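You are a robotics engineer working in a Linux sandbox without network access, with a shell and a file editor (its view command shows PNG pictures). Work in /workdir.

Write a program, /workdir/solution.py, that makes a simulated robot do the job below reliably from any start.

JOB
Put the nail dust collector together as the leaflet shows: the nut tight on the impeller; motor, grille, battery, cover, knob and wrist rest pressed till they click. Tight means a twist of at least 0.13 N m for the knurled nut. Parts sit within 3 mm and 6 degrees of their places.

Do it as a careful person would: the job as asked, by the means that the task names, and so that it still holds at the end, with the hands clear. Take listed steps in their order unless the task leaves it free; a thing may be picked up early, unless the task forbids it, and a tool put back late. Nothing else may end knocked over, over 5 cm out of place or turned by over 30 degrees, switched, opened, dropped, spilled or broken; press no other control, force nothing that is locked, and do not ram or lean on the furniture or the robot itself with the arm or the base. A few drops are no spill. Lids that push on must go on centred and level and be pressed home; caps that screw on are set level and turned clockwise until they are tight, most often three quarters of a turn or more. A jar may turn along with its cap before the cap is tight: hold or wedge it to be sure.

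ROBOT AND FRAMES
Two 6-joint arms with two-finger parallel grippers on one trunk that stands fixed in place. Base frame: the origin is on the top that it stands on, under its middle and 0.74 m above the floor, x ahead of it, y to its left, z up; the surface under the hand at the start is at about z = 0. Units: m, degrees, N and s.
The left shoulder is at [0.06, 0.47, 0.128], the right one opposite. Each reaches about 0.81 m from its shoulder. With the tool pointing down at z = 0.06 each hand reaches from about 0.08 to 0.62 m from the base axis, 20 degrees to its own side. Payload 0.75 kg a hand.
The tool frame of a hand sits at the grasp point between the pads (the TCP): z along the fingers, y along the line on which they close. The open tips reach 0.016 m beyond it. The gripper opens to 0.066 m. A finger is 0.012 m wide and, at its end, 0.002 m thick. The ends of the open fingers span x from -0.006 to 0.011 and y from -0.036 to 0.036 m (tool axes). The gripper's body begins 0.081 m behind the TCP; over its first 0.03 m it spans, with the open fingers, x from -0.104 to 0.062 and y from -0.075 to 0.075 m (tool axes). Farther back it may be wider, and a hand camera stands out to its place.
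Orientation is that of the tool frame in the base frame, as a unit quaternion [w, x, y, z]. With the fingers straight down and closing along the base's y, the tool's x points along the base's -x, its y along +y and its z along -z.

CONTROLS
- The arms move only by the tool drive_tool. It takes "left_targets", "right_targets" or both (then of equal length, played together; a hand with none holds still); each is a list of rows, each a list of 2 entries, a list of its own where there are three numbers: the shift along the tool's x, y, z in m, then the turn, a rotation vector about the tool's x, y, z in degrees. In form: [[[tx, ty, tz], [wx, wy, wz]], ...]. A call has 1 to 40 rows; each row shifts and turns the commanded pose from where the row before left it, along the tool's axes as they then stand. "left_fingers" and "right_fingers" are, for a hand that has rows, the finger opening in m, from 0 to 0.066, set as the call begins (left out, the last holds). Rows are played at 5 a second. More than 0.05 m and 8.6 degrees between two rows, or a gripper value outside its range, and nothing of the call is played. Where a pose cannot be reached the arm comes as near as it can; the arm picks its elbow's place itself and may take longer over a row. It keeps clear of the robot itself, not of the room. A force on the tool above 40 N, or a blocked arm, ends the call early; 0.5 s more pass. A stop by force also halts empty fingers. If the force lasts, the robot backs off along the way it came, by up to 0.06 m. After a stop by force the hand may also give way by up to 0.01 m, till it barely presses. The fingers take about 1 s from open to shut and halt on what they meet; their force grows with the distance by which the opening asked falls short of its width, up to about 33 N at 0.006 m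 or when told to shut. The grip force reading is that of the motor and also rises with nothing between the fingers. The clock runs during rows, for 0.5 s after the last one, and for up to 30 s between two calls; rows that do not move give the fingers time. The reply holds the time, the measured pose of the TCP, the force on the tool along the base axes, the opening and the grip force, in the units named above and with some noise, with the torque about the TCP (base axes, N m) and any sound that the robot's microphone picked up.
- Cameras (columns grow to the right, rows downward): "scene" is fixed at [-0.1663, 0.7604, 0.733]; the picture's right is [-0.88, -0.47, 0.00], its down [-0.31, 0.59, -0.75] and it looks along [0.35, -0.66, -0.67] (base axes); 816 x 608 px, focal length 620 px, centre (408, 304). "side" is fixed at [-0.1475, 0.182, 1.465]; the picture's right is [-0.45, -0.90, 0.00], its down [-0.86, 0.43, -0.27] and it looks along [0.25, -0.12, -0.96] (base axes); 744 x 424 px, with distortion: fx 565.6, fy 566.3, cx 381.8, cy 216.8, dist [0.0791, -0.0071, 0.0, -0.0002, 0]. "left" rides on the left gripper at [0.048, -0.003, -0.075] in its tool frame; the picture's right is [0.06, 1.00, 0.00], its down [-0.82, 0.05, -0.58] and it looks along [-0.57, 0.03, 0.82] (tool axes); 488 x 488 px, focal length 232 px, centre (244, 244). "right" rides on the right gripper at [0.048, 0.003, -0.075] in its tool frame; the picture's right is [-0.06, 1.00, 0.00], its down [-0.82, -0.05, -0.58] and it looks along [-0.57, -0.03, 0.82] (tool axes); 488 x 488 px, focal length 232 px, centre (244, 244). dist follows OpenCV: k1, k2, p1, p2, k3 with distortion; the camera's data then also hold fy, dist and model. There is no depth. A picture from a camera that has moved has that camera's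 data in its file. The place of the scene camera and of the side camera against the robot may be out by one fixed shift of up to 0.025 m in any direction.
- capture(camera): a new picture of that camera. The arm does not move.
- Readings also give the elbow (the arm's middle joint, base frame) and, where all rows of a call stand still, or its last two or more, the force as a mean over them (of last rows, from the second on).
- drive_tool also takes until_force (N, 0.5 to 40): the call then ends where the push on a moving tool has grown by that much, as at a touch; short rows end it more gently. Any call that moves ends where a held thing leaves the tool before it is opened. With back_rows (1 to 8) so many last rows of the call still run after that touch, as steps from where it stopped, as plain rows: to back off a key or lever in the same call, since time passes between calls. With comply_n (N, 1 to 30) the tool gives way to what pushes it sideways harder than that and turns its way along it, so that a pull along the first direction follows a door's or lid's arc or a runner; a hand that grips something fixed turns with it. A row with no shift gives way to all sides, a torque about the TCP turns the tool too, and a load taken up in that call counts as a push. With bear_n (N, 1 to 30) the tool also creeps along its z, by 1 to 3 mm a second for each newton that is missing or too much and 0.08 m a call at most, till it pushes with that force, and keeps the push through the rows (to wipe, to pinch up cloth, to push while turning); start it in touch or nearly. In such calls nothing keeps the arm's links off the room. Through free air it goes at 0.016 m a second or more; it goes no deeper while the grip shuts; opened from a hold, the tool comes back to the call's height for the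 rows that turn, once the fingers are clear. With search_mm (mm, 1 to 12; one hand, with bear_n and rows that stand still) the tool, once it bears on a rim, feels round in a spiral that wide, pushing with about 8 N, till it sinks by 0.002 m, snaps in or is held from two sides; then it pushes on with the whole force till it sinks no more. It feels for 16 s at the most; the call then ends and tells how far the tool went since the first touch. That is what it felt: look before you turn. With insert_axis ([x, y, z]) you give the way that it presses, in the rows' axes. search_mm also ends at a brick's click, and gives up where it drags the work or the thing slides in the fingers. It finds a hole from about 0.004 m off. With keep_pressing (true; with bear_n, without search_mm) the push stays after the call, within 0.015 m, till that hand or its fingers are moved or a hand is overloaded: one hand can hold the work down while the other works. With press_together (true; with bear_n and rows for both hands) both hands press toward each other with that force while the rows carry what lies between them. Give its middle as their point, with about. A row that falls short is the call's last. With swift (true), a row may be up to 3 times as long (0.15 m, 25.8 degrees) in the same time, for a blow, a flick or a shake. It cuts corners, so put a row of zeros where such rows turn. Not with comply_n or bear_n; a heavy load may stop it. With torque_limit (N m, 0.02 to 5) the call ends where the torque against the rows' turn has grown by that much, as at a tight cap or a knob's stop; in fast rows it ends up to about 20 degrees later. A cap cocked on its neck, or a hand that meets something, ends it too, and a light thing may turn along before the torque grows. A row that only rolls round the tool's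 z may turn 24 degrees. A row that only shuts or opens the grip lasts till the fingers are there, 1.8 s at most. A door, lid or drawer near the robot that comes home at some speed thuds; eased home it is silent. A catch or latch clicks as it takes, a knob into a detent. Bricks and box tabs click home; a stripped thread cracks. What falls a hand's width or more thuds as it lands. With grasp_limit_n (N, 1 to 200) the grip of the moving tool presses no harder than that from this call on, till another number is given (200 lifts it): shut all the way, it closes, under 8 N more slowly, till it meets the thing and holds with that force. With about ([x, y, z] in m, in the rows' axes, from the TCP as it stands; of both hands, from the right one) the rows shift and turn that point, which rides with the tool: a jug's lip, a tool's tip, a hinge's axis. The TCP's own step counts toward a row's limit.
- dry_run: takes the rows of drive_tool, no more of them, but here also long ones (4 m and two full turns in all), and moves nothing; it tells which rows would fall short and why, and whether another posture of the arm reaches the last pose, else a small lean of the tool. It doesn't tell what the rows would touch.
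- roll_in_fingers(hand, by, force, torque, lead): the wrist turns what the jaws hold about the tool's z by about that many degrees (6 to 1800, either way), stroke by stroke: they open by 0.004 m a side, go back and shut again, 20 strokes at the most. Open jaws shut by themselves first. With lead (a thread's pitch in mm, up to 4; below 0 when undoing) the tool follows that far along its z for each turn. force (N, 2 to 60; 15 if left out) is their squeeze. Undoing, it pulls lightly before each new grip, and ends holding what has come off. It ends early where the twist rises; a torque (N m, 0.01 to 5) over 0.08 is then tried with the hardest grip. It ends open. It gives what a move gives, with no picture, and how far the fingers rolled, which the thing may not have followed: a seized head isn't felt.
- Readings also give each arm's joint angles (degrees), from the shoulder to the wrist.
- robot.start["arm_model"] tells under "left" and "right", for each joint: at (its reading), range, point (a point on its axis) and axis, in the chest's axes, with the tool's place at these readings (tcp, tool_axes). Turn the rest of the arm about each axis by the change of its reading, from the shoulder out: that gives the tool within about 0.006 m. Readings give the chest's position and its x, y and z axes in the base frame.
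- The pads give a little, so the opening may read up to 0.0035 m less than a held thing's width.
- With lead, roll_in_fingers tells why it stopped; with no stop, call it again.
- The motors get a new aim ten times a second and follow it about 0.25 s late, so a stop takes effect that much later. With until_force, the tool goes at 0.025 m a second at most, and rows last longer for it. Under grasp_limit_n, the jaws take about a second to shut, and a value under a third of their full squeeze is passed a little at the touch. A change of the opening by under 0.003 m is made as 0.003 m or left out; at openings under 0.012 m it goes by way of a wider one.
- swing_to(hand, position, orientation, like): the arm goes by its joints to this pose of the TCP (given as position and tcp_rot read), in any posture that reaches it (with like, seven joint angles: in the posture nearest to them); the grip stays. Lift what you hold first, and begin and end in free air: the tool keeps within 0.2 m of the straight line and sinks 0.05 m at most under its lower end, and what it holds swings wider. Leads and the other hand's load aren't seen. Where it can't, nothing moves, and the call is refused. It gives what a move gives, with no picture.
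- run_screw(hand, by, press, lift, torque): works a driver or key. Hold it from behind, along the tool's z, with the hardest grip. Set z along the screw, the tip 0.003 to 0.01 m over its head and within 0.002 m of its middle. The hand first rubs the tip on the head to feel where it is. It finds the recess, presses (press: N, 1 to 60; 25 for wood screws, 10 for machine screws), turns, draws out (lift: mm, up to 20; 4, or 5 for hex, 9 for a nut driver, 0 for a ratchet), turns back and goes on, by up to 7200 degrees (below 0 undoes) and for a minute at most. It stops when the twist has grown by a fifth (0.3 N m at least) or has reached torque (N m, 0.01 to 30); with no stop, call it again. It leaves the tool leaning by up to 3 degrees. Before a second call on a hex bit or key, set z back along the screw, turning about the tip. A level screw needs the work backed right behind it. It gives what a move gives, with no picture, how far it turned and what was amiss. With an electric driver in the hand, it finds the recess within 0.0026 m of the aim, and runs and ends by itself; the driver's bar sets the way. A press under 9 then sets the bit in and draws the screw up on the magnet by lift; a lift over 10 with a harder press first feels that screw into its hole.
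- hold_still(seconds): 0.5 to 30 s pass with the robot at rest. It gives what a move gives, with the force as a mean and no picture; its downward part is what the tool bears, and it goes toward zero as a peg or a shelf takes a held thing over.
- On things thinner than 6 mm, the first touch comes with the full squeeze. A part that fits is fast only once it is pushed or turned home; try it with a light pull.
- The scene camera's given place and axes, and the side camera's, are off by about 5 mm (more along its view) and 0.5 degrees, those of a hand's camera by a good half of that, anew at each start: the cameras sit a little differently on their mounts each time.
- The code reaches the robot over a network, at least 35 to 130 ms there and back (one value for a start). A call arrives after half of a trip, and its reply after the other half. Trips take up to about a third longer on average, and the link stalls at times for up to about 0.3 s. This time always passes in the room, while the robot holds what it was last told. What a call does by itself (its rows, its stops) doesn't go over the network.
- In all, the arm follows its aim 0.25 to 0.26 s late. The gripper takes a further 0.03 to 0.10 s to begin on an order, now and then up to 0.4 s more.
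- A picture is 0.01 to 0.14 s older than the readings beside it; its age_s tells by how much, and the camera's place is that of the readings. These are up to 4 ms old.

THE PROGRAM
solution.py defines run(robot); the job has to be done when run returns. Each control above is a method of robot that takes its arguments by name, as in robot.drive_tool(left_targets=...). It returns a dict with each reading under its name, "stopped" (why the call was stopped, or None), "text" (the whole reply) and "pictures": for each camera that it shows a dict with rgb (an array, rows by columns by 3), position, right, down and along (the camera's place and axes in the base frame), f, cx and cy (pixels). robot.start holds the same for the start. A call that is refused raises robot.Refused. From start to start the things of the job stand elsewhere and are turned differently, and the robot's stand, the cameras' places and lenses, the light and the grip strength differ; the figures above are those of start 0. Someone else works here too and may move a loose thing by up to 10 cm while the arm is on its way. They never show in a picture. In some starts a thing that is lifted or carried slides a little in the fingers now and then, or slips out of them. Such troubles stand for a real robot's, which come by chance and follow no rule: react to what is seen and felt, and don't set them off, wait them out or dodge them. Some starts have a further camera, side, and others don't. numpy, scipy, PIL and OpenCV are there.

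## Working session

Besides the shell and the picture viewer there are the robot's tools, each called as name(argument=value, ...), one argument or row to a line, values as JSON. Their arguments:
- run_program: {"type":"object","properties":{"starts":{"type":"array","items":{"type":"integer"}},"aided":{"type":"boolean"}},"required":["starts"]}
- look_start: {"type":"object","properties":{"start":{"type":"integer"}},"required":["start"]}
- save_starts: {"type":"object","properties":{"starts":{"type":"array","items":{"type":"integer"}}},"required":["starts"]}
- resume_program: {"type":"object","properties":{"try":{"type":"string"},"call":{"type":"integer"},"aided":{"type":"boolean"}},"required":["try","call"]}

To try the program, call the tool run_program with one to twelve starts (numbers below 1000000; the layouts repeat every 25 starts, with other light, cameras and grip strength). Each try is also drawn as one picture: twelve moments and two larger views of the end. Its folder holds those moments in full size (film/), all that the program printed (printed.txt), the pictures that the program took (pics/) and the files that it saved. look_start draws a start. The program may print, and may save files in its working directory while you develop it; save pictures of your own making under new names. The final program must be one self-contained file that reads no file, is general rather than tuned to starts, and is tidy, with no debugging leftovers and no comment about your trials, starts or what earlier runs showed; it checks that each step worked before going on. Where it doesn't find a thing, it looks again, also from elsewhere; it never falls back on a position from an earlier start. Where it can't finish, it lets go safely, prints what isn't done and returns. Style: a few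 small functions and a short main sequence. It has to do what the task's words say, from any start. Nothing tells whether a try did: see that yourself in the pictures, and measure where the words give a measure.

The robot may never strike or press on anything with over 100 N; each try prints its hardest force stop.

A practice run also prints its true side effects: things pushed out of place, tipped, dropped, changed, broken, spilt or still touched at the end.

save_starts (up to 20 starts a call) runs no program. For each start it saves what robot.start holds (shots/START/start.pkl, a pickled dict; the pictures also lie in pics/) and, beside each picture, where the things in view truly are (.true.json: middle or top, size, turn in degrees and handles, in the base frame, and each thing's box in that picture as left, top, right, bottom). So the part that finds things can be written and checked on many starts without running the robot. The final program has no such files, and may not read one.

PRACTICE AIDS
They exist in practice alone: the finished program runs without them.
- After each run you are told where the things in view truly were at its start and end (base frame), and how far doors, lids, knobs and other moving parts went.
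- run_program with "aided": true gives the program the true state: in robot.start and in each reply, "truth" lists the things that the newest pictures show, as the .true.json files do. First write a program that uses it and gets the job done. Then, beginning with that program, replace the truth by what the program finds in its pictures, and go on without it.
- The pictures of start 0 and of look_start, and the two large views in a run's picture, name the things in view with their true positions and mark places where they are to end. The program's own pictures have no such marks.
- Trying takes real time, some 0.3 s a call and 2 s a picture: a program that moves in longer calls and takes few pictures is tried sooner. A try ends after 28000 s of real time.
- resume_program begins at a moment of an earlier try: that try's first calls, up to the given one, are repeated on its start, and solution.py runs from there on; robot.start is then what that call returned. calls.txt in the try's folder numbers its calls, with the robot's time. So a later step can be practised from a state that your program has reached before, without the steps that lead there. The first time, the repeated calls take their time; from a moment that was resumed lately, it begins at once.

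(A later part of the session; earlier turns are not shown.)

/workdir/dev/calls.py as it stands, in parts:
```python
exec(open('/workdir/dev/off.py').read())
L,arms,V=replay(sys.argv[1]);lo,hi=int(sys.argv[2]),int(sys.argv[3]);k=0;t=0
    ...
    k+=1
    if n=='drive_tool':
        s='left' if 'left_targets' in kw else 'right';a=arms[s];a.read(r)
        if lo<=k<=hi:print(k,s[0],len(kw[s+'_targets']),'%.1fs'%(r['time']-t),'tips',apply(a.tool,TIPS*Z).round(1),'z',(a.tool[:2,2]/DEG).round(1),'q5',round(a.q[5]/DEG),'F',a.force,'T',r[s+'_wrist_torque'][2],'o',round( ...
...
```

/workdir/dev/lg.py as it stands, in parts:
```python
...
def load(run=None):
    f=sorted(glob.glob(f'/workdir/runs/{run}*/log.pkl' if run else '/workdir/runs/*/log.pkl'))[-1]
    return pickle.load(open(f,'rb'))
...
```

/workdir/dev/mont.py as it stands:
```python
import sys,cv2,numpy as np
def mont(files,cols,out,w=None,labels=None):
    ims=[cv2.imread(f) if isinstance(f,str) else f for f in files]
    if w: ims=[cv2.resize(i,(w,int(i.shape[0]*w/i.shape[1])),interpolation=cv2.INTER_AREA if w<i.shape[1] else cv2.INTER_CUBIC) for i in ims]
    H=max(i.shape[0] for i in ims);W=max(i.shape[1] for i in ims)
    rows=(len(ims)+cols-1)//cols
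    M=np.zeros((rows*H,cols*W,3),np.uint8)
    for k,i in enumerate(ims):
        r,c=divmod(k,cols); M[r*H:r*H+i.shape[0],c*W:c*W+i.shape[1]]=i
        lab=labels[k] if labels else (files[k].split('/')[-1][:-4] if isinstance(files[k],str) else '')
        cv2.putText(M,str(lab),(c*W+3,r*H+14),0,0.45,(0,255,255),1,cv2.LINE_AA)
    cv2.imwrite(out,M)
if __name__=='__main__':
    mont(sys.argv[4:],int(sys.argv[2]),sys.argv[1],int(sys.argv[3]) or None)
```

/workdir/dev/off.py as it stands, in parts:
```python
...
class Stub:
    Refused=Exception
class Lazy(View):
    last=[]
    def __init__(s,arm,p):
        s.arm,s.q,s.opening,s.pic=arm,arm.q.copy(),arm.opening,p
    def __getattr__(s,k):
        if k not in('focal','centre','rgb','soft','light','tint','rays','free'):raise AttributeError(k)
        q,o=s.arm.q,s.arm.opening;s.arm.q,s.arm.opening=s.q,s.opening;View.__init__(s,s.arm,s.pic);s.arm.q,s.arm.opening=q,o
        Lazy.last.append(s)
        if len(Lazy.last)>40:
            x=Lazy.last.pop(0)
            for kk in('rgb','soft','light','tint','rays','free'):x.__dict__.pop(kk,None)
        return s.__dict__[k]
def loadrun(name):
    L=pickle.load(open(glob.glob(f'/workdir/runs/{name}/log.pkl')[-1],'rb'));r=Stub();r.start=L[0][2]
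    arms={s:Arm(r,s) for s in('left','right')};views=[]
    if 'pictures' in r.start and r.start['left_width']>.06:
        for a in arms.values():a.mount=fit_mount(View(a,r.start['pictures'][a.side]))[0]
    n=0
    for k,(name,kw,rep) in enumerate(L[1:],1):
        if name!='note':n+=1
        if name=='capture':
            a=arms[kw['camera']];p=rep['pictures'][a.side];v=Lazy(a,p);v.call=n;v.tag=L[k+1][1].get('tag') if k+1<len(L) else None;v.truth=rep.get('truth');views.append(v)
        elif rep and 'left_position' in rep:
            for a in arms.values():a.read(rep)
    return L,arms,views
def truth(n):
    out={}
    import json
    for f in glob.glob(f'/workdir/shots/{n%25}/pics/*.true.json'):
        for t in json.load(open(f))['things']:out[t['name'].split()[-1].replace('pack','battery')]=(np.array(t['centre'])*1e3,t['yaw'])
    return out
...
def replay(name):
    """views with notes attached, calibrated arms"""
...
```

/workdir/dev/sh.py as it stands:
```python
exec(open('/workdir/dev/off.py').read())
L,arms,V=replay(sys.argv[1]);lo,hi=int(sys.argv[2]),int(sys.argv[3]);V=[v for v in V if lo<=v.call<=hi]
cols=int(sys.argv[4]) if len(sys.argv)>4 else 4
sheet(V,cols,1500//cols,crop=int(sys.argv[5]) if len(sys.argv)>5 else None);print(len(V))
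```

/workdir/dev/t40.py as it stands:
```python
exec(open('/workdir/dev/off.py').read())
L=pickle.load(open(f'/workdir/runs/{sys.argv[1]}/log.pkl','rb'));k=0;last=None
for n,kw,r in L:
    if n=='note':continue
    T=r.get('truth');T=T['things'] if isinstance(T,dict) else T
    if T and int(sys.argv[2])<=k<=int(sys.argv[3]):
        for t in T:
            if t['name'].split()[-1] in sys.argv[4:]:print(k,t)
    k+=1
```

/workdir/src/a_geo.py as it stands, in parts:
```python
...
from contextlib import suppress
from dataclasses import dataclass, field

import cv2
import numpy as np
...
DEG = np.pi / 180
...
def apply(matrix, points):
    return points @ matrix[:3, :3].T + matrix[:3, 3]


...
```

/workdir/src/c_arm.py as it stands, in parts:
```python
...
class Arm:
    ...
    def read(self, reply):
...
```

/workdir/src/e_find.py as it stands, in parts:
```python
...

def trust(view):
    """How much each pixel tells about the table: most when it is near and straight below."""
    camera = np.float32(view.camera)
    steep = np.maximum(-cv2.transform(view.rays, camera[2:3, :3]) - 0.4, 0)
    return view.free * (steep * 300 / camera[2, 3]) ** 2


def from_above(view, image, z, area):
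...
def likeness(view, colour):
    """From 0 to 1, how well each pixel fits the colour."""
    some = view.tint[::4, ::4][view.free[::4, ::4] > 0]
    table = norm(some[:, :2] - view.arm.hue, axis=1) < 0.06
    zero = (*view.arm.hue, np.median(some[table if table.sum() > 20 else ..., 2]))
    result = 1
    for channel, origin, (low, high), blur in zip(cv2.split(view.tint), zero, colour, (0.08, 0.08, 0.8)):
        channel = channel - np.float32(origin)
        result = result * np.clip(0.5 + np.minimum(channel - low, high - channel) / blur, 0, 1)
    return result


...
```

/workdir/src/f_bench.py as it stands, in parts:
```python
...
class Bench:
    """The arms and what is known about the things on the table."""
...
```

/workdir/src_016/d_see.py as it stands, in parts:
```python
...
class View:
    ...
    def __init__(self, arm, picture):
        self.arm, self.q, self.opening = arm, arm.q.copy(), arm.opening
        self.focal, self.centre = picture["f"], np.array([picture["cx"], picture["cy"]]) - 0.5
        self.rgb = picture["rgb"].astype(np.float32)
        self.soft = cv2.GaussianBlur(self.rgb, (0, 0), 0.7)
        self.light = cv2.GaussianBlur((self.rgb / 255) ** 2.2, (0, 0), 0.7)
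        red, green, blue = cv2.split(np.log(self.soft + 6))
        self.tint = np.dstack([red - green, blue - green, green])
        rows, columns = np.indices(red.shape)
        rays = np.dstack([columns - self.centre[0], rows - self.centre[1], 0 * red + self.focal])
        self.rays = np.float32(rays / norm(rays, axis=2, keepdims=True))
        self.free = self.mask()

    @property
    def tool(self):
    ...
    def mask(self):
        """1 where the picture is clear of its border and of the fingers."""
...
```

```bash
cd /workdir; for r in 009_start0 012_start0 014_start0 015_start0 020_start25; do echo "== $r"; grep -n -B2 -A2 roll_in_fingers runs/$r/solution.py | cut -c1-200; grep -v '^ *$' runs/$r/printed.txt | tail -n 32 | cut -c1-230; done; cat dev/rs.sh; cat dev/x8.py
```

```text
== 009_start0
1130-        arm.follow([arm.q], free=False)
1131-        for k in range(3):
1132:            arm.read(arm.robot.roll_in_fingers(hand=arm.side, by=720, force=15, torque=0.2, lead=1.0)); say('roll', arm, goal); print(arm.reply['text'].split('left_pos')[0][-400:])
1133-            if 'twist' in arm.reply['text']: break
1134-        arm.aim = arm.q + arm.bias
  File "solution.py", line 1178, in run
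    try: _run(Logged(robot))
         ~~~~^^^^^^^^^^^^^^^
  File "solution.py", line 1160, in run
    (insert if last else set_down)(bench, thing, plan)
    ~~~~~~~~~~~~~~~~~~~~~~~~~~~~~~^^^^^^^^^^^^^^^^^^^^
  File "solution.py", line 1116, in insert
    watch()
    ~~~~~^^
  File "solution.py", line 1115, in watch
    view = arm.look(); watch_load(arm, view); watch_housing(bench, arm, view, seat)
                                              ~~~~~~~~~~~~~^^^^^^^^^^^^^^^^^^^^^^^^
  File "solution.py", line 1061, in watch_housing
    raise Failure("the housing is not where it was")
<run_path>.Failure: the housing is not where it was
Traceback (most recent call last):
  File "solution.py", line 1178, in run
    try: _run(Logged(robot))
         ~~~~^^^^^^^^^^^^^^^
  File "solution.py", line 1160, in run
    (insert if last else set_down)(bench, thing, plan)
    ~~~~~~~~~~~~~~~~~~~~~~~~~~~~~~^^^^^^^^^^^^^^^^^^^^
  File "solution.py", line 1116, in insert
    watch()
    ~~~~~^^
  File "solution.py", line 1115, in watch
    view = arm.look(); watch_load(arm, view); watch_housing(bench, arm, view, seat)
                                              ~~~~~~~~~~~~~^^^^^^^^^^^^^^^^^^^^^^^^
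  File "solution.py", line 1061, in watch_housing
    raise Failure("the housing is not where it was")
<run_path>.Failure: the housing is not where it was
calls 285 cpu 79
== 012_start0
1136-    if thing.name == 'nut':
1137-        for k in range(3):
1138:            arm.read(arm.robot.roll_in_fingers(hand=arm.side, by=720, force=15, torque=0.2, lead=1.0)); say('roll', arm, goal)
1139-            if arm.reply['stopped']: break
1140-        arm.aim = arm.q + arm.bias
grille left 0.3 True
no housing
settled 12 t=847 [-0.9  2.6 -0.9] [ 0.3  0.  -0.2] F [ 0.3 -0.7  1.9] o=33.0
seen t=847 [-1.9  3.9 -1.2] [ 0.7  0.4 -0.2] F [ 0.3 -0.7  1.9] o=33.0
settled 5 t=859 [-0.4  0.2  0.1] [-0.   0.3  0.2] F [-0.8 -1.1  1.9] o=33.0
seen t=859 [-0.4  0.3  0.3] [0.4 0.4 0.3] F [-0.8 -1.1  1.9] o=33.0
start t=861 [ -0.8  -1.2 -13.2] [0.  0.4 0.1] F [-1.9  5.2 -0.2] o=32.8
search t=879 [ 0.5 -0.2 -5.1] [2.6 3.1 0.1] F [  6.2 -17.2   7.3] o=33.0 the left tool went since the first touch: [-0.0034, 0.0027, -0.0025]
still t=880 [ 0.5 -0.3 -5.1] [2.6 3.1 0.1] F [  5.9 -16.1   7.8] o=33.0
retreat err [ 6.37 -9.37 15.12]
  TRUE intake grille [0.238, -0.017, 0.077] 0.0 4 [0.064, 0.091]
  TRUE dust collector housing [0.259, -0.047, 0.041] -90.0 0 [0.0, 0.081]
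battery right 0.4 True
no housing
settled 9 t=934 [ 0.2  0.1 -0.3] [-0.1  0.4  0. ] F [ 1.5  3.9 -1.1] o=37.6
no housing
seen t=934 [ 0.   0.2 -0.2] [-0.2  1.3 -0.3] F [ 1.5  3.9 -1.1] o=37.6
settled 4 t=943 [-0.2 -0.1  0.6] [ 0.1 -0.1 -0. ] F [ 0.5  3.  -1.5] o=37.6
no housing
seen t=943 [-0.2 -0.1  0.6] [ 0. -0. -0.] F [ 0.5  3.  -1.5] o=37.6
start t=957 [ -0.7  -1.2 -31.6] [-0.3  0.2  0.1] F [ 0.1  1.1 -0.8] o=37.6
search t=964 [-0.3 -1.9 -9.2] [-0.5  0.5 -0.3] F [-1.  -1.9 -1.4] o=37.6 the right tool went since the first touch: [-0.0012, -0.0002, -0.0182] stopped in row 10 (right hand): it sank and bears again, or is held from two sides; th
still t=966 [-0.3 -1.9 -9.2] [-0.5  0.5 -0.3] F [-0.9 -1.6 -2. ] o=37.6
retreat err [0.32 1.67 3.63]
push t=991 [ 0.  -1.3 -9.9] [-1.1  1.4 -0.7] F [-6.6 -8.3 29.5] o=0.0 heard: snap
  TRUE battery pack [0.257, -0.118, 0.061] 90.0 0 [0.04, 0.082]
  TRUE dust collector housing [0.259, -0.047, 0.041] -90.0 0 [0.0, 0.081]
cover right 0.3 True
  File "solution.py", line 1162, in run
  File "solution.py", line 1072, in pick
<run_path>.Failure: it has been moved
calls 274 cpu 21
== 014_start0
  TRUE battery pack [0.257, -0.12, 0.061] 90.0 0 [0.04, 0.082]
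retreat err [0.41 0.65 1.34]
  TRUE battery pack [0.257, -0.12, 0.061] 90.0 0 [0.04, 0.082]
  TRUE dust collector housing [0.259, -0.049, 0.041] -90.0 0 [0.0, 0.081]
cover right 0.3 True
settled True 9 t=852 [ 0.  -0.4 -3.5] [-0.5  0.7  0.1] F [0.8 3.4 0.3] o=44.4
seen t=852 [ 0.1 -0.3 -3.4] [-0.6  1.1  0. ] F [0.8 3.4 0.3] o=44.4
start t=852 [  0.1  -0.3 -16.4] [-0.6  1.1  0. ] F [0.8 3.4 0.3] o=44.4
dip t=853 [ 0.4  0.4 -6.9] [ 0.6  0.5 -0.1] F [0.1 0.1 1.6] o=44.4
home t=855 [-0.2 -0.7 -1.7] [ 0.1  0.7 -0.1] F [-1.2 -0.2 11.1] o=44.4
bear t=859 [ 0.1 -0.6 -0.3] [-0.5  1.2 -0.3] F [-4.8 -9.  32.8] o=44.4 heard: snap
reset t=860 [ 0.  -0.4 -0.5] [-0.5  1.2 -0.2] F [-2.1 -2.1 -1.4] o=44.4 stopped in row 1 (right hand): the force on the tool changed by as much as was asked; the commanded pose now lies on the
  TRUE battery cover [0.257, -0.12, 0.078] -90.0 0 [0.07, 0.086]
retreat err [1.11 2.19 3.93]
  TRUE battery cover [0.257, -0.12, 0.078] -90.0 0 [0.07, 0.086]
  TRUE dust collector housing [0.259, -0.049, 0.041] -90.0 0 [0.0, 0.081]
knob right 0.0 True
settled True 3 t=904 [ 0.3 -0.5 -4.7] [-0.6 -0.1  0. ] F [0.5 1.6 0.7] o=22.4
seen t=904 [ 0.5 -2.1 -6.5] [0.7 0.2 0. ] F [0.5 1.6 0.7] o=22.4
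start t=907 [ -0.4  -0.4 -14.1] [-0.6  0.3  0.1] F [-0.6 -0.5  2.5] o=22.4
dip t=909 [ 0.  -1.  -5.3] [ 0.6 -0.3  0.2] F [-1.1 -2.3 -0.6] o=22.4
home t=911 [-0.3 -2.  -3.2] [ 0.2 -0.2  0.1] F [-1.1 -1.5 14.7] o=22.4
bear t=914 [-1.  -3.3  2.3] [-0.8  0.2  0.2] F [-2.3 -7.  32.2] o=22.4 heard: snap
reset t=915 [-1.1 -3.3  2.2] [-0.8  0.2  0.2] F [0.7 1.8 2. ] o=22.4 stopped in row 1 (right hand): the force on the tool changed by as much as was asked; the commanded pose now lies on the
  TRUE fan knob [0.19, -0.12, 0.078] 162.0 1 [0.07, 0.086]
retreat err [0.49 1.52 3.03]
  TRUE fan knob [0.19, -0.12, 0.078] 162.0 0 [0.07, 0.086]
  TRUE dust collector housing [0.259, -0.049, 0.041] -90.0 0 [0.0, 0.081]
  File "solution.py", line 1193, in run
  File "solution.py", line 1056, in approach
<run_path>.Failure: it does not stay where it is seen
calls 363 cpu 57
== 015_start0
  stroke 5 [ 0.39 -1.27 -0.14] [ 0.12  0.1  -0.57] 319 [-0.09, 0.01, 0.08] [1.5 1.3 0.3] [-0.55 -0.01 -0.58]  None
  stroke 6 [ 0.06  0.61 -0.27] [-0.36 -0.58 -0.45] 319 [0.1, 0.02, 0.02] [ 0.  -1.3  0. ] [-0.24 -0.77 -1.25]  None
  stroke 7 [-0.61 -1.19 -0.91] [-0.65 -0.44 -1.33] 319 [-0.08, 0.02, 0.09] [ 1.1  2.4 -0.9] [-0.32 -0.23 -1.53]  None
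  stroke 8 [-0.38 -0.87 -1.75] [-0.01 -0.83 -1.71] 318 [-0.01, -0.08, 0.11] [ 0.8 -0.7 -0.2] [-0.12 -0.3  -1.82]  None
  stroke 9 [-0.07 -0.85 -1.74] [-0.07 -0.85 -1.74] 320 [0.09, 0.03, 0.05] [-1.9 -4.   0. ] [-0.38 -1.59 -1.84]  None
  stroke 10 [ 0.13 -0.15 -1.5 ] [ 0.13 -0.15 -1.5 ] 320 [-0.06, 0.06, 0.09] [1.2 2.5 0.2] [ 0.22  0.07 -1.6 ]  None
  stroke 11 [ 0.63 -0.59 -2.03] [-0.56 -0.32 -2.05] 319 [0.0, 0.04, 0.08] [-0.1  0.2  1.1] [-0.11  0.32 -1.75]  None
  stroke 12 [-0.12  0.15 -1.76] [-0.12  0.15 -1.76] 319 [-0.07, 0.02, 0.09] [1.2 1.6 1.4] [ 0.31  0.55 -2.05]  None
  stroke 13 [-0.02 -0.88 -2.09] [-0.02 -0.88 -2.09] 320 [-0.08, 0.05, 0.05] [0.4 1.9 0. ] [ 0.52  0.43 -2.  ]  None
it does not come tight
nut right 0.9 True
  tap [-0.3  -0.17 -6.8 ] [ 0.49 -0.18  0.1 ] [-0.4  0.5  1.4] 
  stroke 0 [ 0.14 -0.24 -0.81] [ 0.24 -0.34 -0.95] 320 [0.02, -0.05, 0.12] [ 1.   0.9 -0.1] [-0.64 -0.54 -1.47]  None
  stroke 1 [-0.7  -1.05 -1.64] [-0.09 -0.37 -1.75] 319 [-0.04, 0.02, 0.07] [0.9 3.8 1.1] [-0.02 -0.7  -2.25]  None
  stroke 2 [-0.13 -1.04 -2.63] [-0.32 -0.37  0.19] 319 [0.0, -0.03, 0.1] [-0.2 -2.3 -0.5] [-0.78 -2.53 -0.4 ]  None
  stroke 3 [-0.72 -1.66 -0.19] [-0.   -0.53 -0.4 ] 319 [-0.04, 0.02, 0.06] [1.5 3.6 0.5] [-0.14 -0.87 -0.8 ]  None
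  stroke 4 [-0.03 -0.84 -0.54] [ 0.24  0.36 -0.56] 319 [0.02, 0.05, 0.01] [0.6 0.1 0.9] [ 0.12  0.35 -1.36]  None
  stroke 5 [ 0.31 -1.02 -1.38] [ 0.43  0.17 -0.27] 318 [-0.04, -0.07, 0.07] [0.3 2.5 0.9] [ 0.14  0.2  -0.99]  None
  stroke 6 [-0.46 -1.65 -1.12] [ 0.37 -0.44 -1.63] 319 [-0.04, -0.04, 0.06] [0.8 1.5 0.4] [ 0.3  -0.4  -2.05]  None
  stroke 7 [-0.41 -1.24 -2.55] [-0.21 -0.08 -1.43] 319 [0.02, 0.06, 0.07] [-1.7 -3.7  0.3] [ 0.93 -4.03 -4.78]  None
  stroke 8 [ 1.98 -2.54 -5.31] [ 0.28 -0.18 -0.78] 319 [-0.03, -0.04, 0.1] [ 0.  -0.9  0.3] [-0.63  0.45 -0.91]  None
  stroke 9 [-0.2  -0.56 -0.79] [-0.2  -0.56 -0.79] 319 [-0.1, -0.01, 0.08] [0.9 3.6 0. ] [-0.62  0.49 -1.01]  None
  stroke 10 [-0.21 -0.52 -1.61] [-0.21 -0.52 -1.61] 319 [0.14, 0.0, 0.06] [-2.1 -3.7 -0.2] [-0.98 -1.48 -1.51]  None
  stroke 11 [-0.45 -0.47 -1.46] [ 0.29 -0.2  -1.3 ] 319 [0.05, -0.01, 0.04] [-0.3 -2.2  0.3] [ 0.37 -1.18 -1.29]  None
  stroke 12 [ 0.79 -0.11 -1.62] [-0.16 -0.65 -1.73] 319 [0.11, 0.0, 0.05] [0.8 1.1 0.1] [ 0.25  0.24 -1.54]  None
  stroke 13 [-0.3  -0.14 -1.99] [-0.3  -0.14 -1.99] 319 [-0.05, 0.03, 0.07] [ 0.3 -0.7 -0.3] [ 0.09 -0.78 -2.09]  None
it does not come tight
  File "solution.py", line 1246, in run
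  File "solution.py", line 1071, in approach
  File "solution.py", line 1064, in search
<run_path>.Failure: it is nowhere to be seen
calls 362 cpu 89
== 020_start25
calls 96 cpu 1
#!/bin/bash
echo "$1 $2" > /workdir/dev/resume.txt


def run(robot):
    bench = Bench(robot)
    for arm in bench.arms:
        bench.park(arm)
    for arm, spot in zip(bench.arms, ((480, 420), (480, -540))):
        tool = at(*spot, 70) @ DOWN
        bench.travel(arm, arm.posture(tool), 8)
        arm.drive([[[0, 0, 0.004], [0, 0, 0]]] * 25, until_force=6)
        arm.dip(3)
        q0 = arm.q.copy()
        J = arm.chain(q0)[1].copy(); J[:3] /= 1000
        unit = J.T @ np.array([0, 0, -1.0, 0, 0, 0]) / 4.7
        E = np.eye(6)
        pats = [unit * f for f in (5, 10, 15, 20, 25, 20, 15, 10, 5, 0, 10, 20)]
        for j, d in ((2, .7), (4, 1.0), (0, .7), (3, 1.0), (5, 1.0)):
            pats += [unit * 20 + E[j] * d * k for k in (.5, 1, 0, -.5, -1, 0)]
        pats += [unit * 0]
        for p in pats:
            aim = q0 + arm.bias + p * DEG
            arm.play([(arm.aim + aim) / 2, aim], rest=5)
            note("k", side=arm.side, q=arm.q.copy(), aim=aim, q0=q0, F=np.array(arm.reply[arm.side + "_mean force"]), T=np.array(arm.reply[arm.side + "_wrist_torque"]))
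        arm.straight(at(z=60) @ arm.tool)
```

```bash
cd /workdir; grep -n -i -A12 '^nut' runs/012_start0/printed.txt | cut -c1-420 | head -50; grep -n -i -A8 '^nut' runs/009_start0/printed.txt | cut -c1-300 | head -30; grep -n -i roll runs/012_start0/calls.txt runs/009_start0/calls.txt | cut -c1-300| head
```

```text
23:nut right 1.6 True
24-settled 8 t=420 [ 0.3 -0.1  1.1] [-0.2  0.  -0.2] F [-2.5 -5.  -1.4] o=22.4
25-seen t=420 [-0.2  0.1  1.2] [-0.2  0.  -0.3] F [-2.5 -5.  -1.4] o=22.4
26-settled 6 t=434 [ 0.2  0.2 -0.8] [ 0.1  0.4 -0. ] F [-2.9 -4.5 -0.4] o=22.4
27-seen t=434 [ 0.2  0.  -1.1] [-0.   0.4 -0. ] F [-2.9 -4.5 -0.4] o=22.4
28-start t=443 [ -0.8  -1.1 -12.5] [ 0.3 -0.1 -0.2] F [1.6 5.6 0.2] o=22.4
29-search t=460 [-0.5 -1.1 -4.7] [-1.3  0.8 -0.5] F [3.3 9.9 7.6] o=22.4 the right tool went since the first touch: [-0.0021, -0.0028, -0.0044]
30-still t=462 [-0.6 -0.9 -4.7] [-1.3  0.8 -0.7] F [2.6 9.5 8.4] o=22.4
31-roll t=525 [ 1.6 -5.6  1.5] [  1.9  -1.1 146.9] F [0.5 3.  0.1] o=65.8 fingers rolled: 190.0 strokes: 4
32-roll t=601 [ -3.5  -5.1 -15.9] [  0.4  -0.4 146.3] F [-2.3 -4.6  0. ] o=65.6 fingers rolled: 181.0 strokes: 3
33-roll t=701 [-2.1 -6.7  2.7] [  2.9   0.6 170.1] F [-1.7 -2.4  0.3] o=65.6 fingers rolled: 132.0 strokes: 4
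34-retreat err [0.09 2.14 7.79]
35-  TRUE knurled nut [0.237, -0.02, 0.048] -103.0 14 [0.04, 0.056]
29:nut right 1.4 True
30-hover t=382 [ 0.5 -0.8 -0.3] [-0.4  0.1 -0.1] F [3.1 5.9 0.6] o=22.4 
31-hover t=391 [ 0.5 -1.7 -5.8] [-0.3  0.2 -0.1] F [-0.5 -4.3 24.5] o=22.4  stops so far: 1, the hardest at 44 N
32- 10 t=402 [ -0.5  -0.7 -19. ] [-0.5  0.2  0.1] F [-0.6 -2.2  2.9] o=22.4 stopped in row 2 (right hand): the force on the tool passed its limit at 45 N (the readings are from after the stop); the commanded pose is now the measured one stops so far: 3, the hardest at 45 N stopped in row 2 (right ha
33-roll t=431 [ -1.8   1.  -20. ] [-0.6 -0.1 13.5] F [1.7 2.2 2.9] o=0.0 the grip shut on nothing stops so far: 3, the hardest at 45 N stopped: the grip shut on nothing
34-time: 430.6
35-
36-roll t=433 [ -1.8   1.  -20.1] [-0.6 -0.1 13.5] F [0.5 2.6 2.6] o=0.0 the jaws are shut, and hold nothing stops so far: 3, the hardest at 45 N stopped: the jaws are shut, and hold nothing
37-time: 432.6
runs/012_start0/calls.txt:204:204 524.7 s roll_in_fingers
runs/012_start0/calls.txt:205:205 601.3 s roll_in_fingers
runs/012_start0/calls.txt:206:206 701.0 s roll_in_fingers
runs/009_start0/calls.txt:254:254 430.6 s roll_in_fingers
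runs/009_start0/calls.txt:255:255 432.6 s roll_in_fingers
runs/009_start0/calls.txt:256:256 434.7 s roll_in_fingers
```

```bash
cd /workdir; python dev/calls.py 021_start5 84 98 | cut -c1-200; cat > dev/t42.py <<'E'
exec(open('/workdir/dev/off.py').read())
L,arms,V=replay(sys.argv[1]);lo,hi=int(sys.argv[2]),int(sys.argv[3]);k=0
for n,kw,r in L[1:]:
    if n=='note':continue
    k+=1
    if n=='drive_tool' and lo<=k<=hi:
        s='left' if 'left_targets' in kw else 'right';a=arms[s];a.read(r)
        rows=np.array(kw[s+'_targets']);print(k,(a.q/DEG).round(2),'sum',(rows[:,0].sum(0)*1e3).round(1),rows[:,1].sum(0).round(2),'reach',round(norm(apply(a.tool,-200*Z)-a.pivots[1])))
        print('    ',' | '.join(l for l in r['text'].split('\n') if not l.startswith(('left_','right_','chest','time','truth')))[:300])
E
python dev/t42.py 021_start5 88 98; tail -n 3 runs/021_start5/calls.txt
```

```text
    load motor m0.47 [-0.1 -0.1  0.1] [ 0.   0.5 -0.2]
    housing  m0.63 [305.8   0.3   1. ] [ 0.1 -0.2  0.4] [-0.2 -0.2 -0.3] 73
85 r 8 3.0s tips [286.8  34.5  27.4] z [3.2 7.2] q5 -13 F [0.8, 1.9, 0.6] T 0.01 o 28.4 33.4  
86 r 8 2.4s tips [285.9  33.9  27.1] z [3.  7.3] q5 -13 F [-2.6, -4.2, 0.2] T 0.02 o 28.4 32.9  
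87 r 5 1.7s tips [286.2  33.8  20.3] z [2.9 6.9] q5 -14 F [1.9, 2.8, 5.9] T -0.05 o 28.4 33.0  
    load motor m0.52 [ 0.2 -0.  -0.2] [ 0.2  0.4 -0. ]
    housing  m0.62 [305.2   0.    0.9] [-0.6 -0.3 -0.1] [ 0.2 -0.2 -1. ] 68
    tap {'name': 'motor', 'way': array([ 0.19,  0.09,  1.92, -0.02,  0.01,  0.02]), 'spot': array([-0.15, -0.02])}
89 r 6 2.7s tips [286.8  34.6  19.7] z [3.  7.1] q5 -14 F [0.6, 3.0, 5.7] T -0.06 o 28.4 33.0  
90 r 5 2.1s tips [286.7  35.3  18.5] z [3.2 7.1] q5 -14 F [1.9, 5.3, 12.0] T -0.02 o 28.4 33.3  
91 r 5 1.8s tips [286.4  35.9  17.2] z [3.2 7.3] q5 -14 F [1.4, 1.3, 19.3] T 0.01 o 28.4 33.1  
92 r 5 1.8s tips [286.2  35.9  16.9] z [3.1 7.2] q5 -14 F [2.0, 4.2, 28.2] T 0.08 o 28.4 32.9  
93 r 5 1.7s tips [286.   35.9  15.4] z [3.  7.2] q5 -14 F [2.8, 3.3, 33.5] T 0.12 o 28.4 33.3  
94 r 5 2.3s tips [289.6  40.1  19.6] z [3.6 8.5] q5 -14 F [6.5, 14.9, -16.8] T 0.04 o 28.7 33.2 snap 
95 r 6 2.1s tips [294.7  51.5  66.5] z [ 5.9 13.6] q5 -14 F [1.6, 3.2, -1.2] T -0.06 o 40.6 0.0 right_fingers=0.041  
96 l 6 2.2s tips [315.6 464.7 278.5] z [-9.1 -1.6] q5 -4 F [1.1, 0.3, 0.2] T 0.0 o 66.1 0.0 left_fingers=0.066  
97 r 6 2.2s tips [294.6  51.9  68.5] z [ 5.9 13.6] q5 -14 F [-1.3, -2.2, -3.3] T -0.05 o 50.5 0.1 right_fingers=0.051  
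89 [ 65.68  39.32  67.11   0.4   64.48 -13.52] sum [-0.6 -0.5  2. ] [ 0.18 -0.52 -0.09] reach 535
     right joints allow a turn about the tool's z of: [180.0, -160.0]
90 [ 65.77  39.49  67.05   0.23  64.32 -13.53] sum [ 8.5  1.6 13. ] [-0.52  2.24  0.1 ] reach 535
     right joints allow a turn about the tool's z of: [180.0, -160.0]
91 [ 65.8   39.56  67.2    0.3   63.95 -13.68] sum [ 6.6  1.8 14. ] [-0.28  1.76 -0.15] reach 534
     right joints allow a turn about the tool's z of: [180.0, -160.0]
92 [ 65.8   39.64  67.11   0.38  64.07 -13.97] sum [ 6.7  1.9 14. ] [-0.44  1.63 -0.14] reach 535
     right joints allow a turn about the tool's z of: [190.0, -160.0]
93 [ 65.81  39.72  67.26   0.4   63.84 -14.29] sum [ 7.   1.7 12.9] [-0.51  1.86 -0.23] reach 534
     right joints allow a turn about the tool's z of: [190.0, -160.0]
94 [ 65.61  39.48  67.     0.49  62.89 -14.18] sum [-31.4  -6.7 -59.3] [ 2.02 -8.39 -0.4 ] reach 535
     right joints allow a turn about the tool's z of: [190.0, -160.0] | heard: snap
95 [ 65.64  35.19  66.34   0.41  62.11 -14.21] sum [0. 0. 0.] [0 0 0] reach 537
     right joints allow a turn about the tool's z of: [190.0, -160.0]
96 [ -1.27 -12.56  91.25   4.36 109.48  -4.07] sum [0. 0. 0.] [0 0 0] reach 465
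     left joints allow a turn about the tool's z of: [170.0, -170.0]
97 [ 65.66  35.17  65.99   0.42  62.49 -14.35] sum [0. 0. 0.] [0 0 0] reach 537
     right joints allow a turn about the tool's z of: [190.0, -160.0]
95 339.8 s drive_tool
96 342.0 s drive_tool
97 344.2 s drive_tool
```

```bash
cd /workdir; cat > dev/t41.py <<'E'
exec(open('/workdir/dev/off.py').read())
L=pickle.load(open(f'/workdir/runs/{sys.argv[1]}/log.pkl','rb'));k=0
for n,kw,r in L:
    if n=='note':continue
    if str(k) in sys.argv[2:]:print(k,[x for x in r if x not in('pictures',)]);print(r['text'])
    k+=1
E
python dev/t41.py 021_start5 93 94 | cut -c1-600; python dev/t42.py 021_start4 163 170 | grep -v allow;  python dev/t42.py 021_start4 216 222 | grep -v allow; python dev/t42.py 021_start4 392 412 | grep -v allow;
```

```text
93 ['stopped', 'text', 'time', 'left_position', 'left_tcp_rot', 'left_ft_force', 'left_mean force', 'left_wrist_torque', 'left_width', 'left_grip_force', 'left_joint angles', 'left_elbow', 'right_position', 'right_tcp_rot', 'right_ft_force', 'right_mean force', 'right_wrist_torque', 'right_width', 'right_grip_force', 'right_joint angles', 'right_elbow', "right joints allow a turn about the tool's z of", 'chest position', 'chest axes', 'truth']
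time: 335.4
left_position: [0.3189, 0.4613, 0.2953]
left_tcp_rot: [-0.069, 0.034, 0.996, -0.04]
left_ft_force: [-1.0, 0.5, 0.5]
left_mean force: [-0.2, -0.55, -0.13]
left_wrist_torque: [-0.02, -0.01, 0.02]
left_width: 0.0661
left_grip_force: 0.0
left_joint angles: [-1.3, -12.5, 0.0, 91.3, 4.4, 109.5, -4.0]
left_elbow: [0.0529, 0.47, 0.4341]
right_position: [0.2868, 0.038, 0.0359]
right_tcp_rot: [0.071, -0.64, 0.764, 0.038]
right_ft_force: [2.8, 3.3, 33.5]
right_mean force: [0.77, 2.95, 32.86]
right_wrist_torque: [-0.2, -0.09, 0.12]
right_width: 0.0284
right_grip_force: 33.3
right_joint angles: [65.8, 39.7, 0.0, 67.3, 0.4, 63.7, -14.3]
right_elbow: [0.1569, -0.253, 0.3212]
right joints allow a turn about the tool's z of: [190.0, -160.0]
chest position: [-0.0, -0.0001, 0.1279]
chest axes: [[1.0, 0.0, 0.0003], [0.0, 1.0, 0.0], [-0.0003, 0.0, 1.0]]
94 ['stopped', 'text', 'time', 'left_position', 'left_tcp_rot', 'left_ft_force', 'left_mean force', 'left_wrist_torque', 'left_width', 'left_grip_force', 'left_joint angles', 'left_elbow', 'right_position', 'right_tcp_rot', 'right_ft_force', 'right_mean force', 'right_wrist_torque', 'right_width', 'right_grip_force', 'right_joint angles', 'right_elbow', "right joints allow a turn about the tool's z of", 'chest position', 'chest axes', 'heard', 'truth']
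time: 337.7
left_position: [0.3189, 0.4613, 0.2953]
left_tcp_rot: [-0.069, 0.034, 0.996, -0.04]
left_ft_force: [0.4, 0.4, -0.5]
left_mean force: [-0.29, -0.06, -0.07]
left_wrist_torque: [-0.01, -0.02, 0.01]
left_width: 0.0661
left_grip_force: 0.1
left_joint angles: [-1.3, -12.5, 0.0, 91.3, 4.4, 109.5, -4.0]
left_elbow: [0.0529, 0.47, 0.4341]
right_position: [0.2903, 0.0418, 0.0402]
right_tcp_rot: [0.082, -0.637, 0.765, 0.044]
right_ft_force: [6.5, 14.9, -16.8]
right_mean force: [6.58, 14.14, -17.15]
right_wrist_torque: [0.05, 0.46, 0.04]
right_width: 0.0287
right_grip_force: 33.2
right_joint angles: [65.6, 39.4, 0.0, 67.1, 0.6, 62.8, -14.2]
right_elbow: [0.1583, -0.255, 0.3221]
right joints allow a turn about the tool's z of: [190.0, -160.0]
chest position: [-0.0, -0.0001, 0.1279]
chest axes: [[1.0, 0.0, -0.0001], [0.0, 1.0, 0.0], [0.0001, 0.0, 1.0]]
heard: snap
163 [80.36 46.22 50.39  2.96 84.94  4.96] sum [-0.8 -0.3  1.6] [-0.05  0.17 -0.  ] reach 571
164 [ 80.28  46.38  50.18   3.06  85.34 119.45] sum [0. 0. 0.] [  0.     0.   115.04] reach 572
165 [ 80.26  46.5   49.97   3.09  85.53 119.58] sum [-3.  -2.6 13.5] [ 1.74 -0.87 -0.36] reach 572
166 [ 80.27  46.72  49.64   3.01  85.89 119.47] sum [-2.3 -2.1 13.2] [ 1.49 -0.83  0.25] reach 573
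167 [ 80.27  47.53  49.53   3.09  85.65 119.47] sum [-2.3 -2.1 13.4] [ 1.55 -0.96 -0.04] reach 573
168 [ 80.26  47.54  49.54   3.09  85.62 119.46] sum [-1.9 -1.2 20. ] [ 1.76 -0.92  0.16] reach 573
169 [ 80.28  47.67  49.09   3.11  86.06 119.35] sum [  9.4   8.6 -61.8] [-6.47  3.7  -0.48] reach 574
170 [ 80.27  47.7   48.59   3.24  86.63 119.36] sum [0. 0. 0.] [0 0 0] reach 574
216 [ 80.56  50.69  43.29   2.57  91.28 164.29] sum [0. 0. 0.] [  0.     0.   270.23] reach 583
217 [ 80.59  51.05  42.72   2.47  91.97 164.33] sum [-1.4  0.2 14.8] [ 0.67 -1.67 -0.7 ] reach 584
218 [ 80.6   51.57  42.06   2.39  92.42 164.2 ] sum [-2.5  0.1 13.4] [ 0.47 -1.89  0.1 ] reach 585
219 [ 80.54  51.88  41.53   2.5   92.84 164.06] sum [-1.3  0.5 14.6] [ 0.46 -1.72 -0.07] reach 585
220 [ 80.58  52.21  40.94   2.37  93.32 164.04] sum [-1.5  0.5 13.1] [ 0.59 -1.56 -0.  ] reach 586
221 [ 80.62  52.94  39.49   2.4   94.55 163.72] sum [  6.7  -1.1 -61.6] [-2.15  6.42 -0.47] reach 588
222 [ 80.67  52.76  39.77   2.45  94.29 163.76] sum [0. 0. 0.] [0 0 0] reach 588
392 [77.66 10.36 95.98  0.26 75.16 18.47] sum [-0.5 -3.5 -6.4] [-0.32 -0.78  0.22] reach 447
393 [77.69 10.37 95.96  0.16 74.77 18.52] sum [0.7 2.4 9.2] [-0.4   1.06 -0.3 ] reach 448
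394 [77.6  10.4  95.9   0.34 75.11 18.38] sum [ 0.9  1.3 -0. ] [ 0.17  0.43 -0.07] reach 448
395 [77.63 10.37 96.    0.17 74.89 18.56] sum [-0.2 -3.   0.1] [-0.18 -0.42  0.33] reach 447
396 [77.63 10.43 95.97  0.35 75.18 18.51] sum [ 1.5 -0.5  0. ] [0.15 0.42 0.22] reach 448
397 [77.68 10.5  95.95  0.34 74.97 18.31] sum [-1.5  0.5 -0. ] [-0.15 -0.43  0.07] reach 448
398 [77.66 10.47 96.    0.2  75.44 18.33] sum [-0.   3.9 -0.1] [-0.09  0.32 -0.84] reach 447
399 [77.63 10.63 95.92  0.29 75.44 18.43] sum [-0.2 -3.1  0. ] [ 0.37 -0.25  0.2 ] reach 448
400 [77.69 10.64 95.91  0.2  75.19 18.51] sum [ 0.4 -0.8 -3.1] [-0.13 -0.52  0.34] reach 448
401 [77.56 10.67 95.87  0.52 75.03 18.29] sum [-0.8  2.7  0.1] [ 0.28  0.12 -0.48] reach 448
402 [77.6  10.56 95.97  0.44 75.13 18.36] sum [ 2.2 -2.3 -3.1] [-0.25 -0.19  0.49] reach 448
403 [77.62 10.55 95.99  0.25 74.79 18.27] sum [-1.4 -0.4  6.2] [-0.17  0.51 -0.  ] reach 447
404 [ 77.47  10.57 101.61   0.55  68.02  17.11] sum [0. 0. 0.] [0 0 0] reach 427
405 [ 77.48  10.56 101.56   0.55  68.07  17.07] sum [ 6.8  2.2 39.4] [0. 0. 0.] reach 427
406 [ 77.46  10.55 101.56   0.55  68.25  16.95] sum [ 3.  -1.7  5.8] [-0.22  1.4   0.32] reach 427
407 [ 77.48  11.08 101.32   0.59  68.76  16.96] sum [3.5 1.4 7.6] [-0.44  1.4   0.09] reach 428
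408 [ 77.48  11.28 101.15   0.6   69.06  16.8 ] sum [ 3.4  1.  10. ] [-0.59  1.94 -0.01] reach 429
409 [ 77.39  11.42 101.08   0.68  69.07  16.68] sum [2.9 1.  8. ] [-0.47  1.5   0.15] reach 429
410 [ 77.46  11.65 100.7    0.78  69.62  16.56] sum [-13.   -4.4 -35.9] [ 1.89 -5.66  0.06] reach 430
411 [77.54  8.8  93.98  0.75 79.35 16.52] sum [  1.5  -0.8 -55.2] [ 0.02 -0.17  0.12] reach 455
412 [77.54  8.44 93.9   0.9  79.31 16.49] sum [0. 0. 0.] [0 0 0] reach 455
```

```bash
cd /workdir; cp -r src src_021; python - <<'E'
import re
def sub(f,a,b,n=1):
    s=open(f).read();assert s.count(a)>=1,(f,a);open(f,'w').write(s.replace(a,b) if n==0 else s.replace(a,b,n))
sub('src/a_geo.py','from dataclasses import dataclass, field\n','from dataclasses import dataclass, field\nfrom functools import lru_cache\n')
sub('src/d_see.py','''        self.arm, self.q, self.opening = arm, arm.q.copy(), arm.opening
        self.focal, self.centre = picture["f"], np.array([picture["cx"], picture["cy"]]) - 0.5
        self.rgb = picture["rgb"].astype(np.float32)
        self.soft = cv2.GaussianBlur(self.rgb, (0, 0), 0.7)
        self.light = cv2.GaussianBlur((self.rgb / 255) ** 2.2, (0, 0), 0.7)
        red, green, blue = cv2.split(np.log(self.soft + 6))
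        self.tint = np.dstack([red - green, blue - green, green])
        rows, columns = np.indices(red.shape)
        rays = np.dstack([columns - self.centre[0], rows - self.centre[1], 0 * red + self.focal])
        self.rays = np.float32(rays / norm(rays, axis=2, keepdims=True))
        self.free = self.mask()

''','''        self.arm, self.q, self.opening, self.rgb = arm, arm.q.copy(), arm.opening, picture["rgb"]
        self.focal, self.centre = picture["f"], np.array([picture["cx"], picture["cy"]]) - 0.5
        self.free = self.mask()

    @property
    @lru_cache(2)
    def soft(self):
        return cv2.GaussianBlur(np.float32(self.rgb), (0, 0), 0.7)

    @property
    @lru_cache(2)
    def light(self):
        return cv2.GaussianBlur(np.float32((np.arange(256) / 255) ** 2.2)[self.rgb], (0, 0), 0.7)

    @property
    def tint(self):
        """Logs of red over green, of blue over green and of green."""
        return cv2.transform(np.log(self.soft + 6), np.float32([(1, -1, 0), (0, -1, 1), (0, 1, 0)]))

''')
sub('src/e_find.py','''def trust(view):
    """How much each pixel tells about the table: most when it is near and straight below."""
    camera = np.float32(view.camera)
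    steep = np.maximum(-cv2.transform(view.rays, camera[2:3, :3]) - 0.4, 0)
''','''def trust(view):
    """How much each pixel tells about the table: most when it is near and straight below."""
    camera, (rows, columns) = np.float32(view.camera), view.free.shape
    u = np.float32((np.arange(columns) - view.centre[0]) / view.focal)
    v = np.float32((np.arange(rows) - view.centre[1]) / view.focal)[:, None]
    steep = np.maximum(-(u * camera[2, 0] + v * camera[2, 1] + camera[2, 2]) / np.sqrt(1 + u * u + v * v) - 0.4, 0)
''')
sub('src/e_find.py','''    some = view.tint[::4, ::4][view.free[::4, ::4] > 0]
''','''    tint = view.tint
    some = tint[::4, ::4][view.free[::4, ::4] > 0]
''')
sub('src/e_find.py','zip(cv2.split(view.tint), zero','zip(cv2.split(tint), zero')
# offline helpers
s=open('dev/off.py').read()
a=s.index('class Lazy(View):');b=s.index('def loadrun')
s=s[:a]+'''class Lazy(View):
    def __init__(s,arm,p):
        s.arm,s.q,s.opening,s.pic=arm,arm.q.copy(),arm.opening,p;s.rgb=p['rgb'];s.focal,s.centre=p['f'],np.array([p['cx'],p['cy']])-.5
    @property
    @lru_cache(40)
    def free(s):return s.mask()
def readlog(name):
    f=open(f'/workdir/runs/{name}/log.pkl','rb');L=[]
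    while True:
        try:x=pickle.load(f)
        except Exception:break
        if isinstance(x,list):return x
        L.append(x)
    return L
'''+s[b:]
s=s.replace("L=pickle.load(open(glob.glob(f'/workdir/runs/{name}/log.pkl')[-1],'rb'));r=Stub()","L=readlog(name);r=Stub()")
open('dev/off.py','w').write(s)
for f in('dev/t40.py','dev/t41.py'):sub(f,"pickle.load(open(f'/workdir/runs/{sys.argv[1]}/log.pkl','rb'))","readlog(sys.argv[1])")
E
cat > dev/t43.py <<'E'
# replay get_bearings on logged calls, with profile
exec(open('/workdir/dev/off.py').read())
import cProfile,pstats,resource
L=[l for l in readlog(sys.argv[1]) if l[0]!='note'][:70]
class R:
    Refused=Exception
    def __init__(s):s.start=L[0][2];s.k=0
    def __getattr__(s,n):
        def call(**kw):
            s.k+=1;assert L[s.k][0]==n,(s.k,n,L[s.k][0]);return L[s.k][2]
        return call
b=Bench(R());t=time.process_time();w=time.time()
p=cProfile.Profile();p.runcall(b.get_bearings)
print('cpu',time.process_time()-t,'wall',time.time()-w,'MB',resource.getrusage(0).ru_maxrss/1e3)
for t in b.things.values():print(t.name,None if t.place is None else t.place[:3,3].round(0))
pstats.Stats(p).sort_stats('cumtime').print_stats(28)
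E
python dev/t43.py 021_start11 | cut -c1-150
```

```text
cpu 69.854321 wall 68.10848784446716 MB 381.776
housing [201.   0.   0.]
leaflet [452.  26.  -0.]
motor [ 294. -371.   16.]
impeller [331. 235.  -0.]
nut [ 136. -275.    1.]
filter [ 78. 255.  -1.]
grille [318. 431.  -0.]
battery None
cover [ 157. -350.    1.]
knob [393. -63.   0.]
rest [ 280. -224.   -2.]
         8175794 function calls (8173807 primitive calls) in 68.108 seconds

   Ordered by: cumulative time
   List reduced from 398 to 28 due to restriction <28>

   ncalls  tottime  percall  cumtime  percall filename:lineno(function)
        1    0.006    0.006   68.108   68.108 <string>:951(get_bearings)
       99    1.699    0.017   44.923    0.454 <string>:748(candidates)
        1    0.000    0.000   35.672   35.672 <string>:964(take_stock)
       10    0.014    0.001   35.671    3.567 <string>:783(locate)
        1    0.000    0.000   25.546   25.546 <string>:940(learn_arms)
     1791    0.019    0.000   22.117    0.012 <string>:760(<genexpr>)
     1194   22.098    0.019   22.098    0.019 {filter2D}
       10    0.001    0.000   15.120    1.512 <string>:925(sight)
    15746    3.868    0.000   12.760    0.001 <string>:74(distance)
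     1756    0.081    0.000   11.137    0.006 <string>:120(distance)
       51    0.032    0.001    9.360    0.184 <string>:662(fit)
    31492    8.892    0.000    8.892    0.000 <string>:75(corner)
       10    0.001    0.000    8.530    0.853 <string>:910(calibrate)
     2388    0.162    0.000    8.211    0.003 <string>:914(errors)
    23674    2.148    0.000    8.065    0.000 <string>:308(chain)
    22693    0.061    0.000    7.794    0.000 <string>:319(forward)
```

```bash
cd /workdir; ls runs/021_start{1,2,6,8,10,12}/ | head -30; python - <<'E'
exec(open('/workdir/dev/off.py').read())
print({k:(v[0].round(),v[1]) for k,v in truth(11).items()})
for n in (3,4,5,7,9,11):
    s,M=pickle.load(open(f'runs/021_start{n}/marks.pkl','rb'));T=truth(n)
    print(n,{k:(None if p is None else int(norm(p[:2,3]-T[k][0][:2]))) for k,p in M[0]['places'].items() if k in T})
E
python dev/sh.py 021_start11 0 26 4
```

```text
runs/021_start1/:
pics
printed.txt
solution.py

runs/021_start10/:
pics
printed.txt
solution.py

runs/021_start12/:
calls.txt
film
film.png
pics
printed.txt
solution.py

runs/021_start2/:
pics
printed.txt
solution.py

runs/021_start6/:
calls.txt
film
film.png
pics
printed.txt
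solution.py
{'impeller': (array([337., 238.,   6.]), 49.0), 'filter': (array([ 85., 253.,  13.]), 135.0), 'motor': (array([ 320., -366.,   15.]), 26.0), 'nut': (array([ 147., -276.,    5.]), 122.0), 'grille': (array([322., 434.,   9.]), -67.0), 'battery': (array([  76., -223.,   21.]), 72.0), 'cover': (array([ 168., -353.,    8.]), -144.0), 'knob': (array([403., -60.,   8.]), -163.0), 'rest': (array([ 290., -226.,   13.]), 102.0), 'housing': (array([210.,   0.,  41.]), -90.0), 'leaflet': (array([554.,  28., 133.]), -90.0)}
3 {'housing': 7, 'leaflet': 101, 'motor': 27, 'impeller': 7, 'nut': 9, 'filter': 7, 'grille': 6, 'battery': 8, 'cover': 11, 'knob': 8, 'rest': 8}
4 {'housing': 0, 'leaflet': 91, 'motor': 20, 'impeller': 3, 'nut': 1, 'filter': 2, 'grille': 5, 'battery': 2, 'cover': 4, 'knob': 0, 'rest': 4}
5 {'housing': 3, 'leaflet': 94, 'motor': 17, 'impeller': 2, 'nut': 3, 'filter': 0, 'grille': 2, 'battery': 3, 'cover': 4, 'knob': 3, 'rest': 1}
7 {'housing': 6, 'leaflet': 99, 'motor': 24, 'impeller': 8, 'nut': 5, 'filter': 5, 'grille': 3, 'battery': 3, 'cover': 5, 'knob': 5, 'rest': 4}
9 {'housing': 1, 'leaflet': 92, 'motor': 21, 'impeller': 1, 'nut': 2, 'filter': 0, 'grille': 2, 'battery': 2, 'cover': 1, 'knob': 1, 'rest': 2}
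11 {'housing': 9, 'leaflet': 102, 'motor': 26, 'impeller': 7, 'nut': 10, 'filter': 6, 'grille': 4, 'battery': None, 'cover': 11, 'knob': 10, 'rest': 10}
12
```

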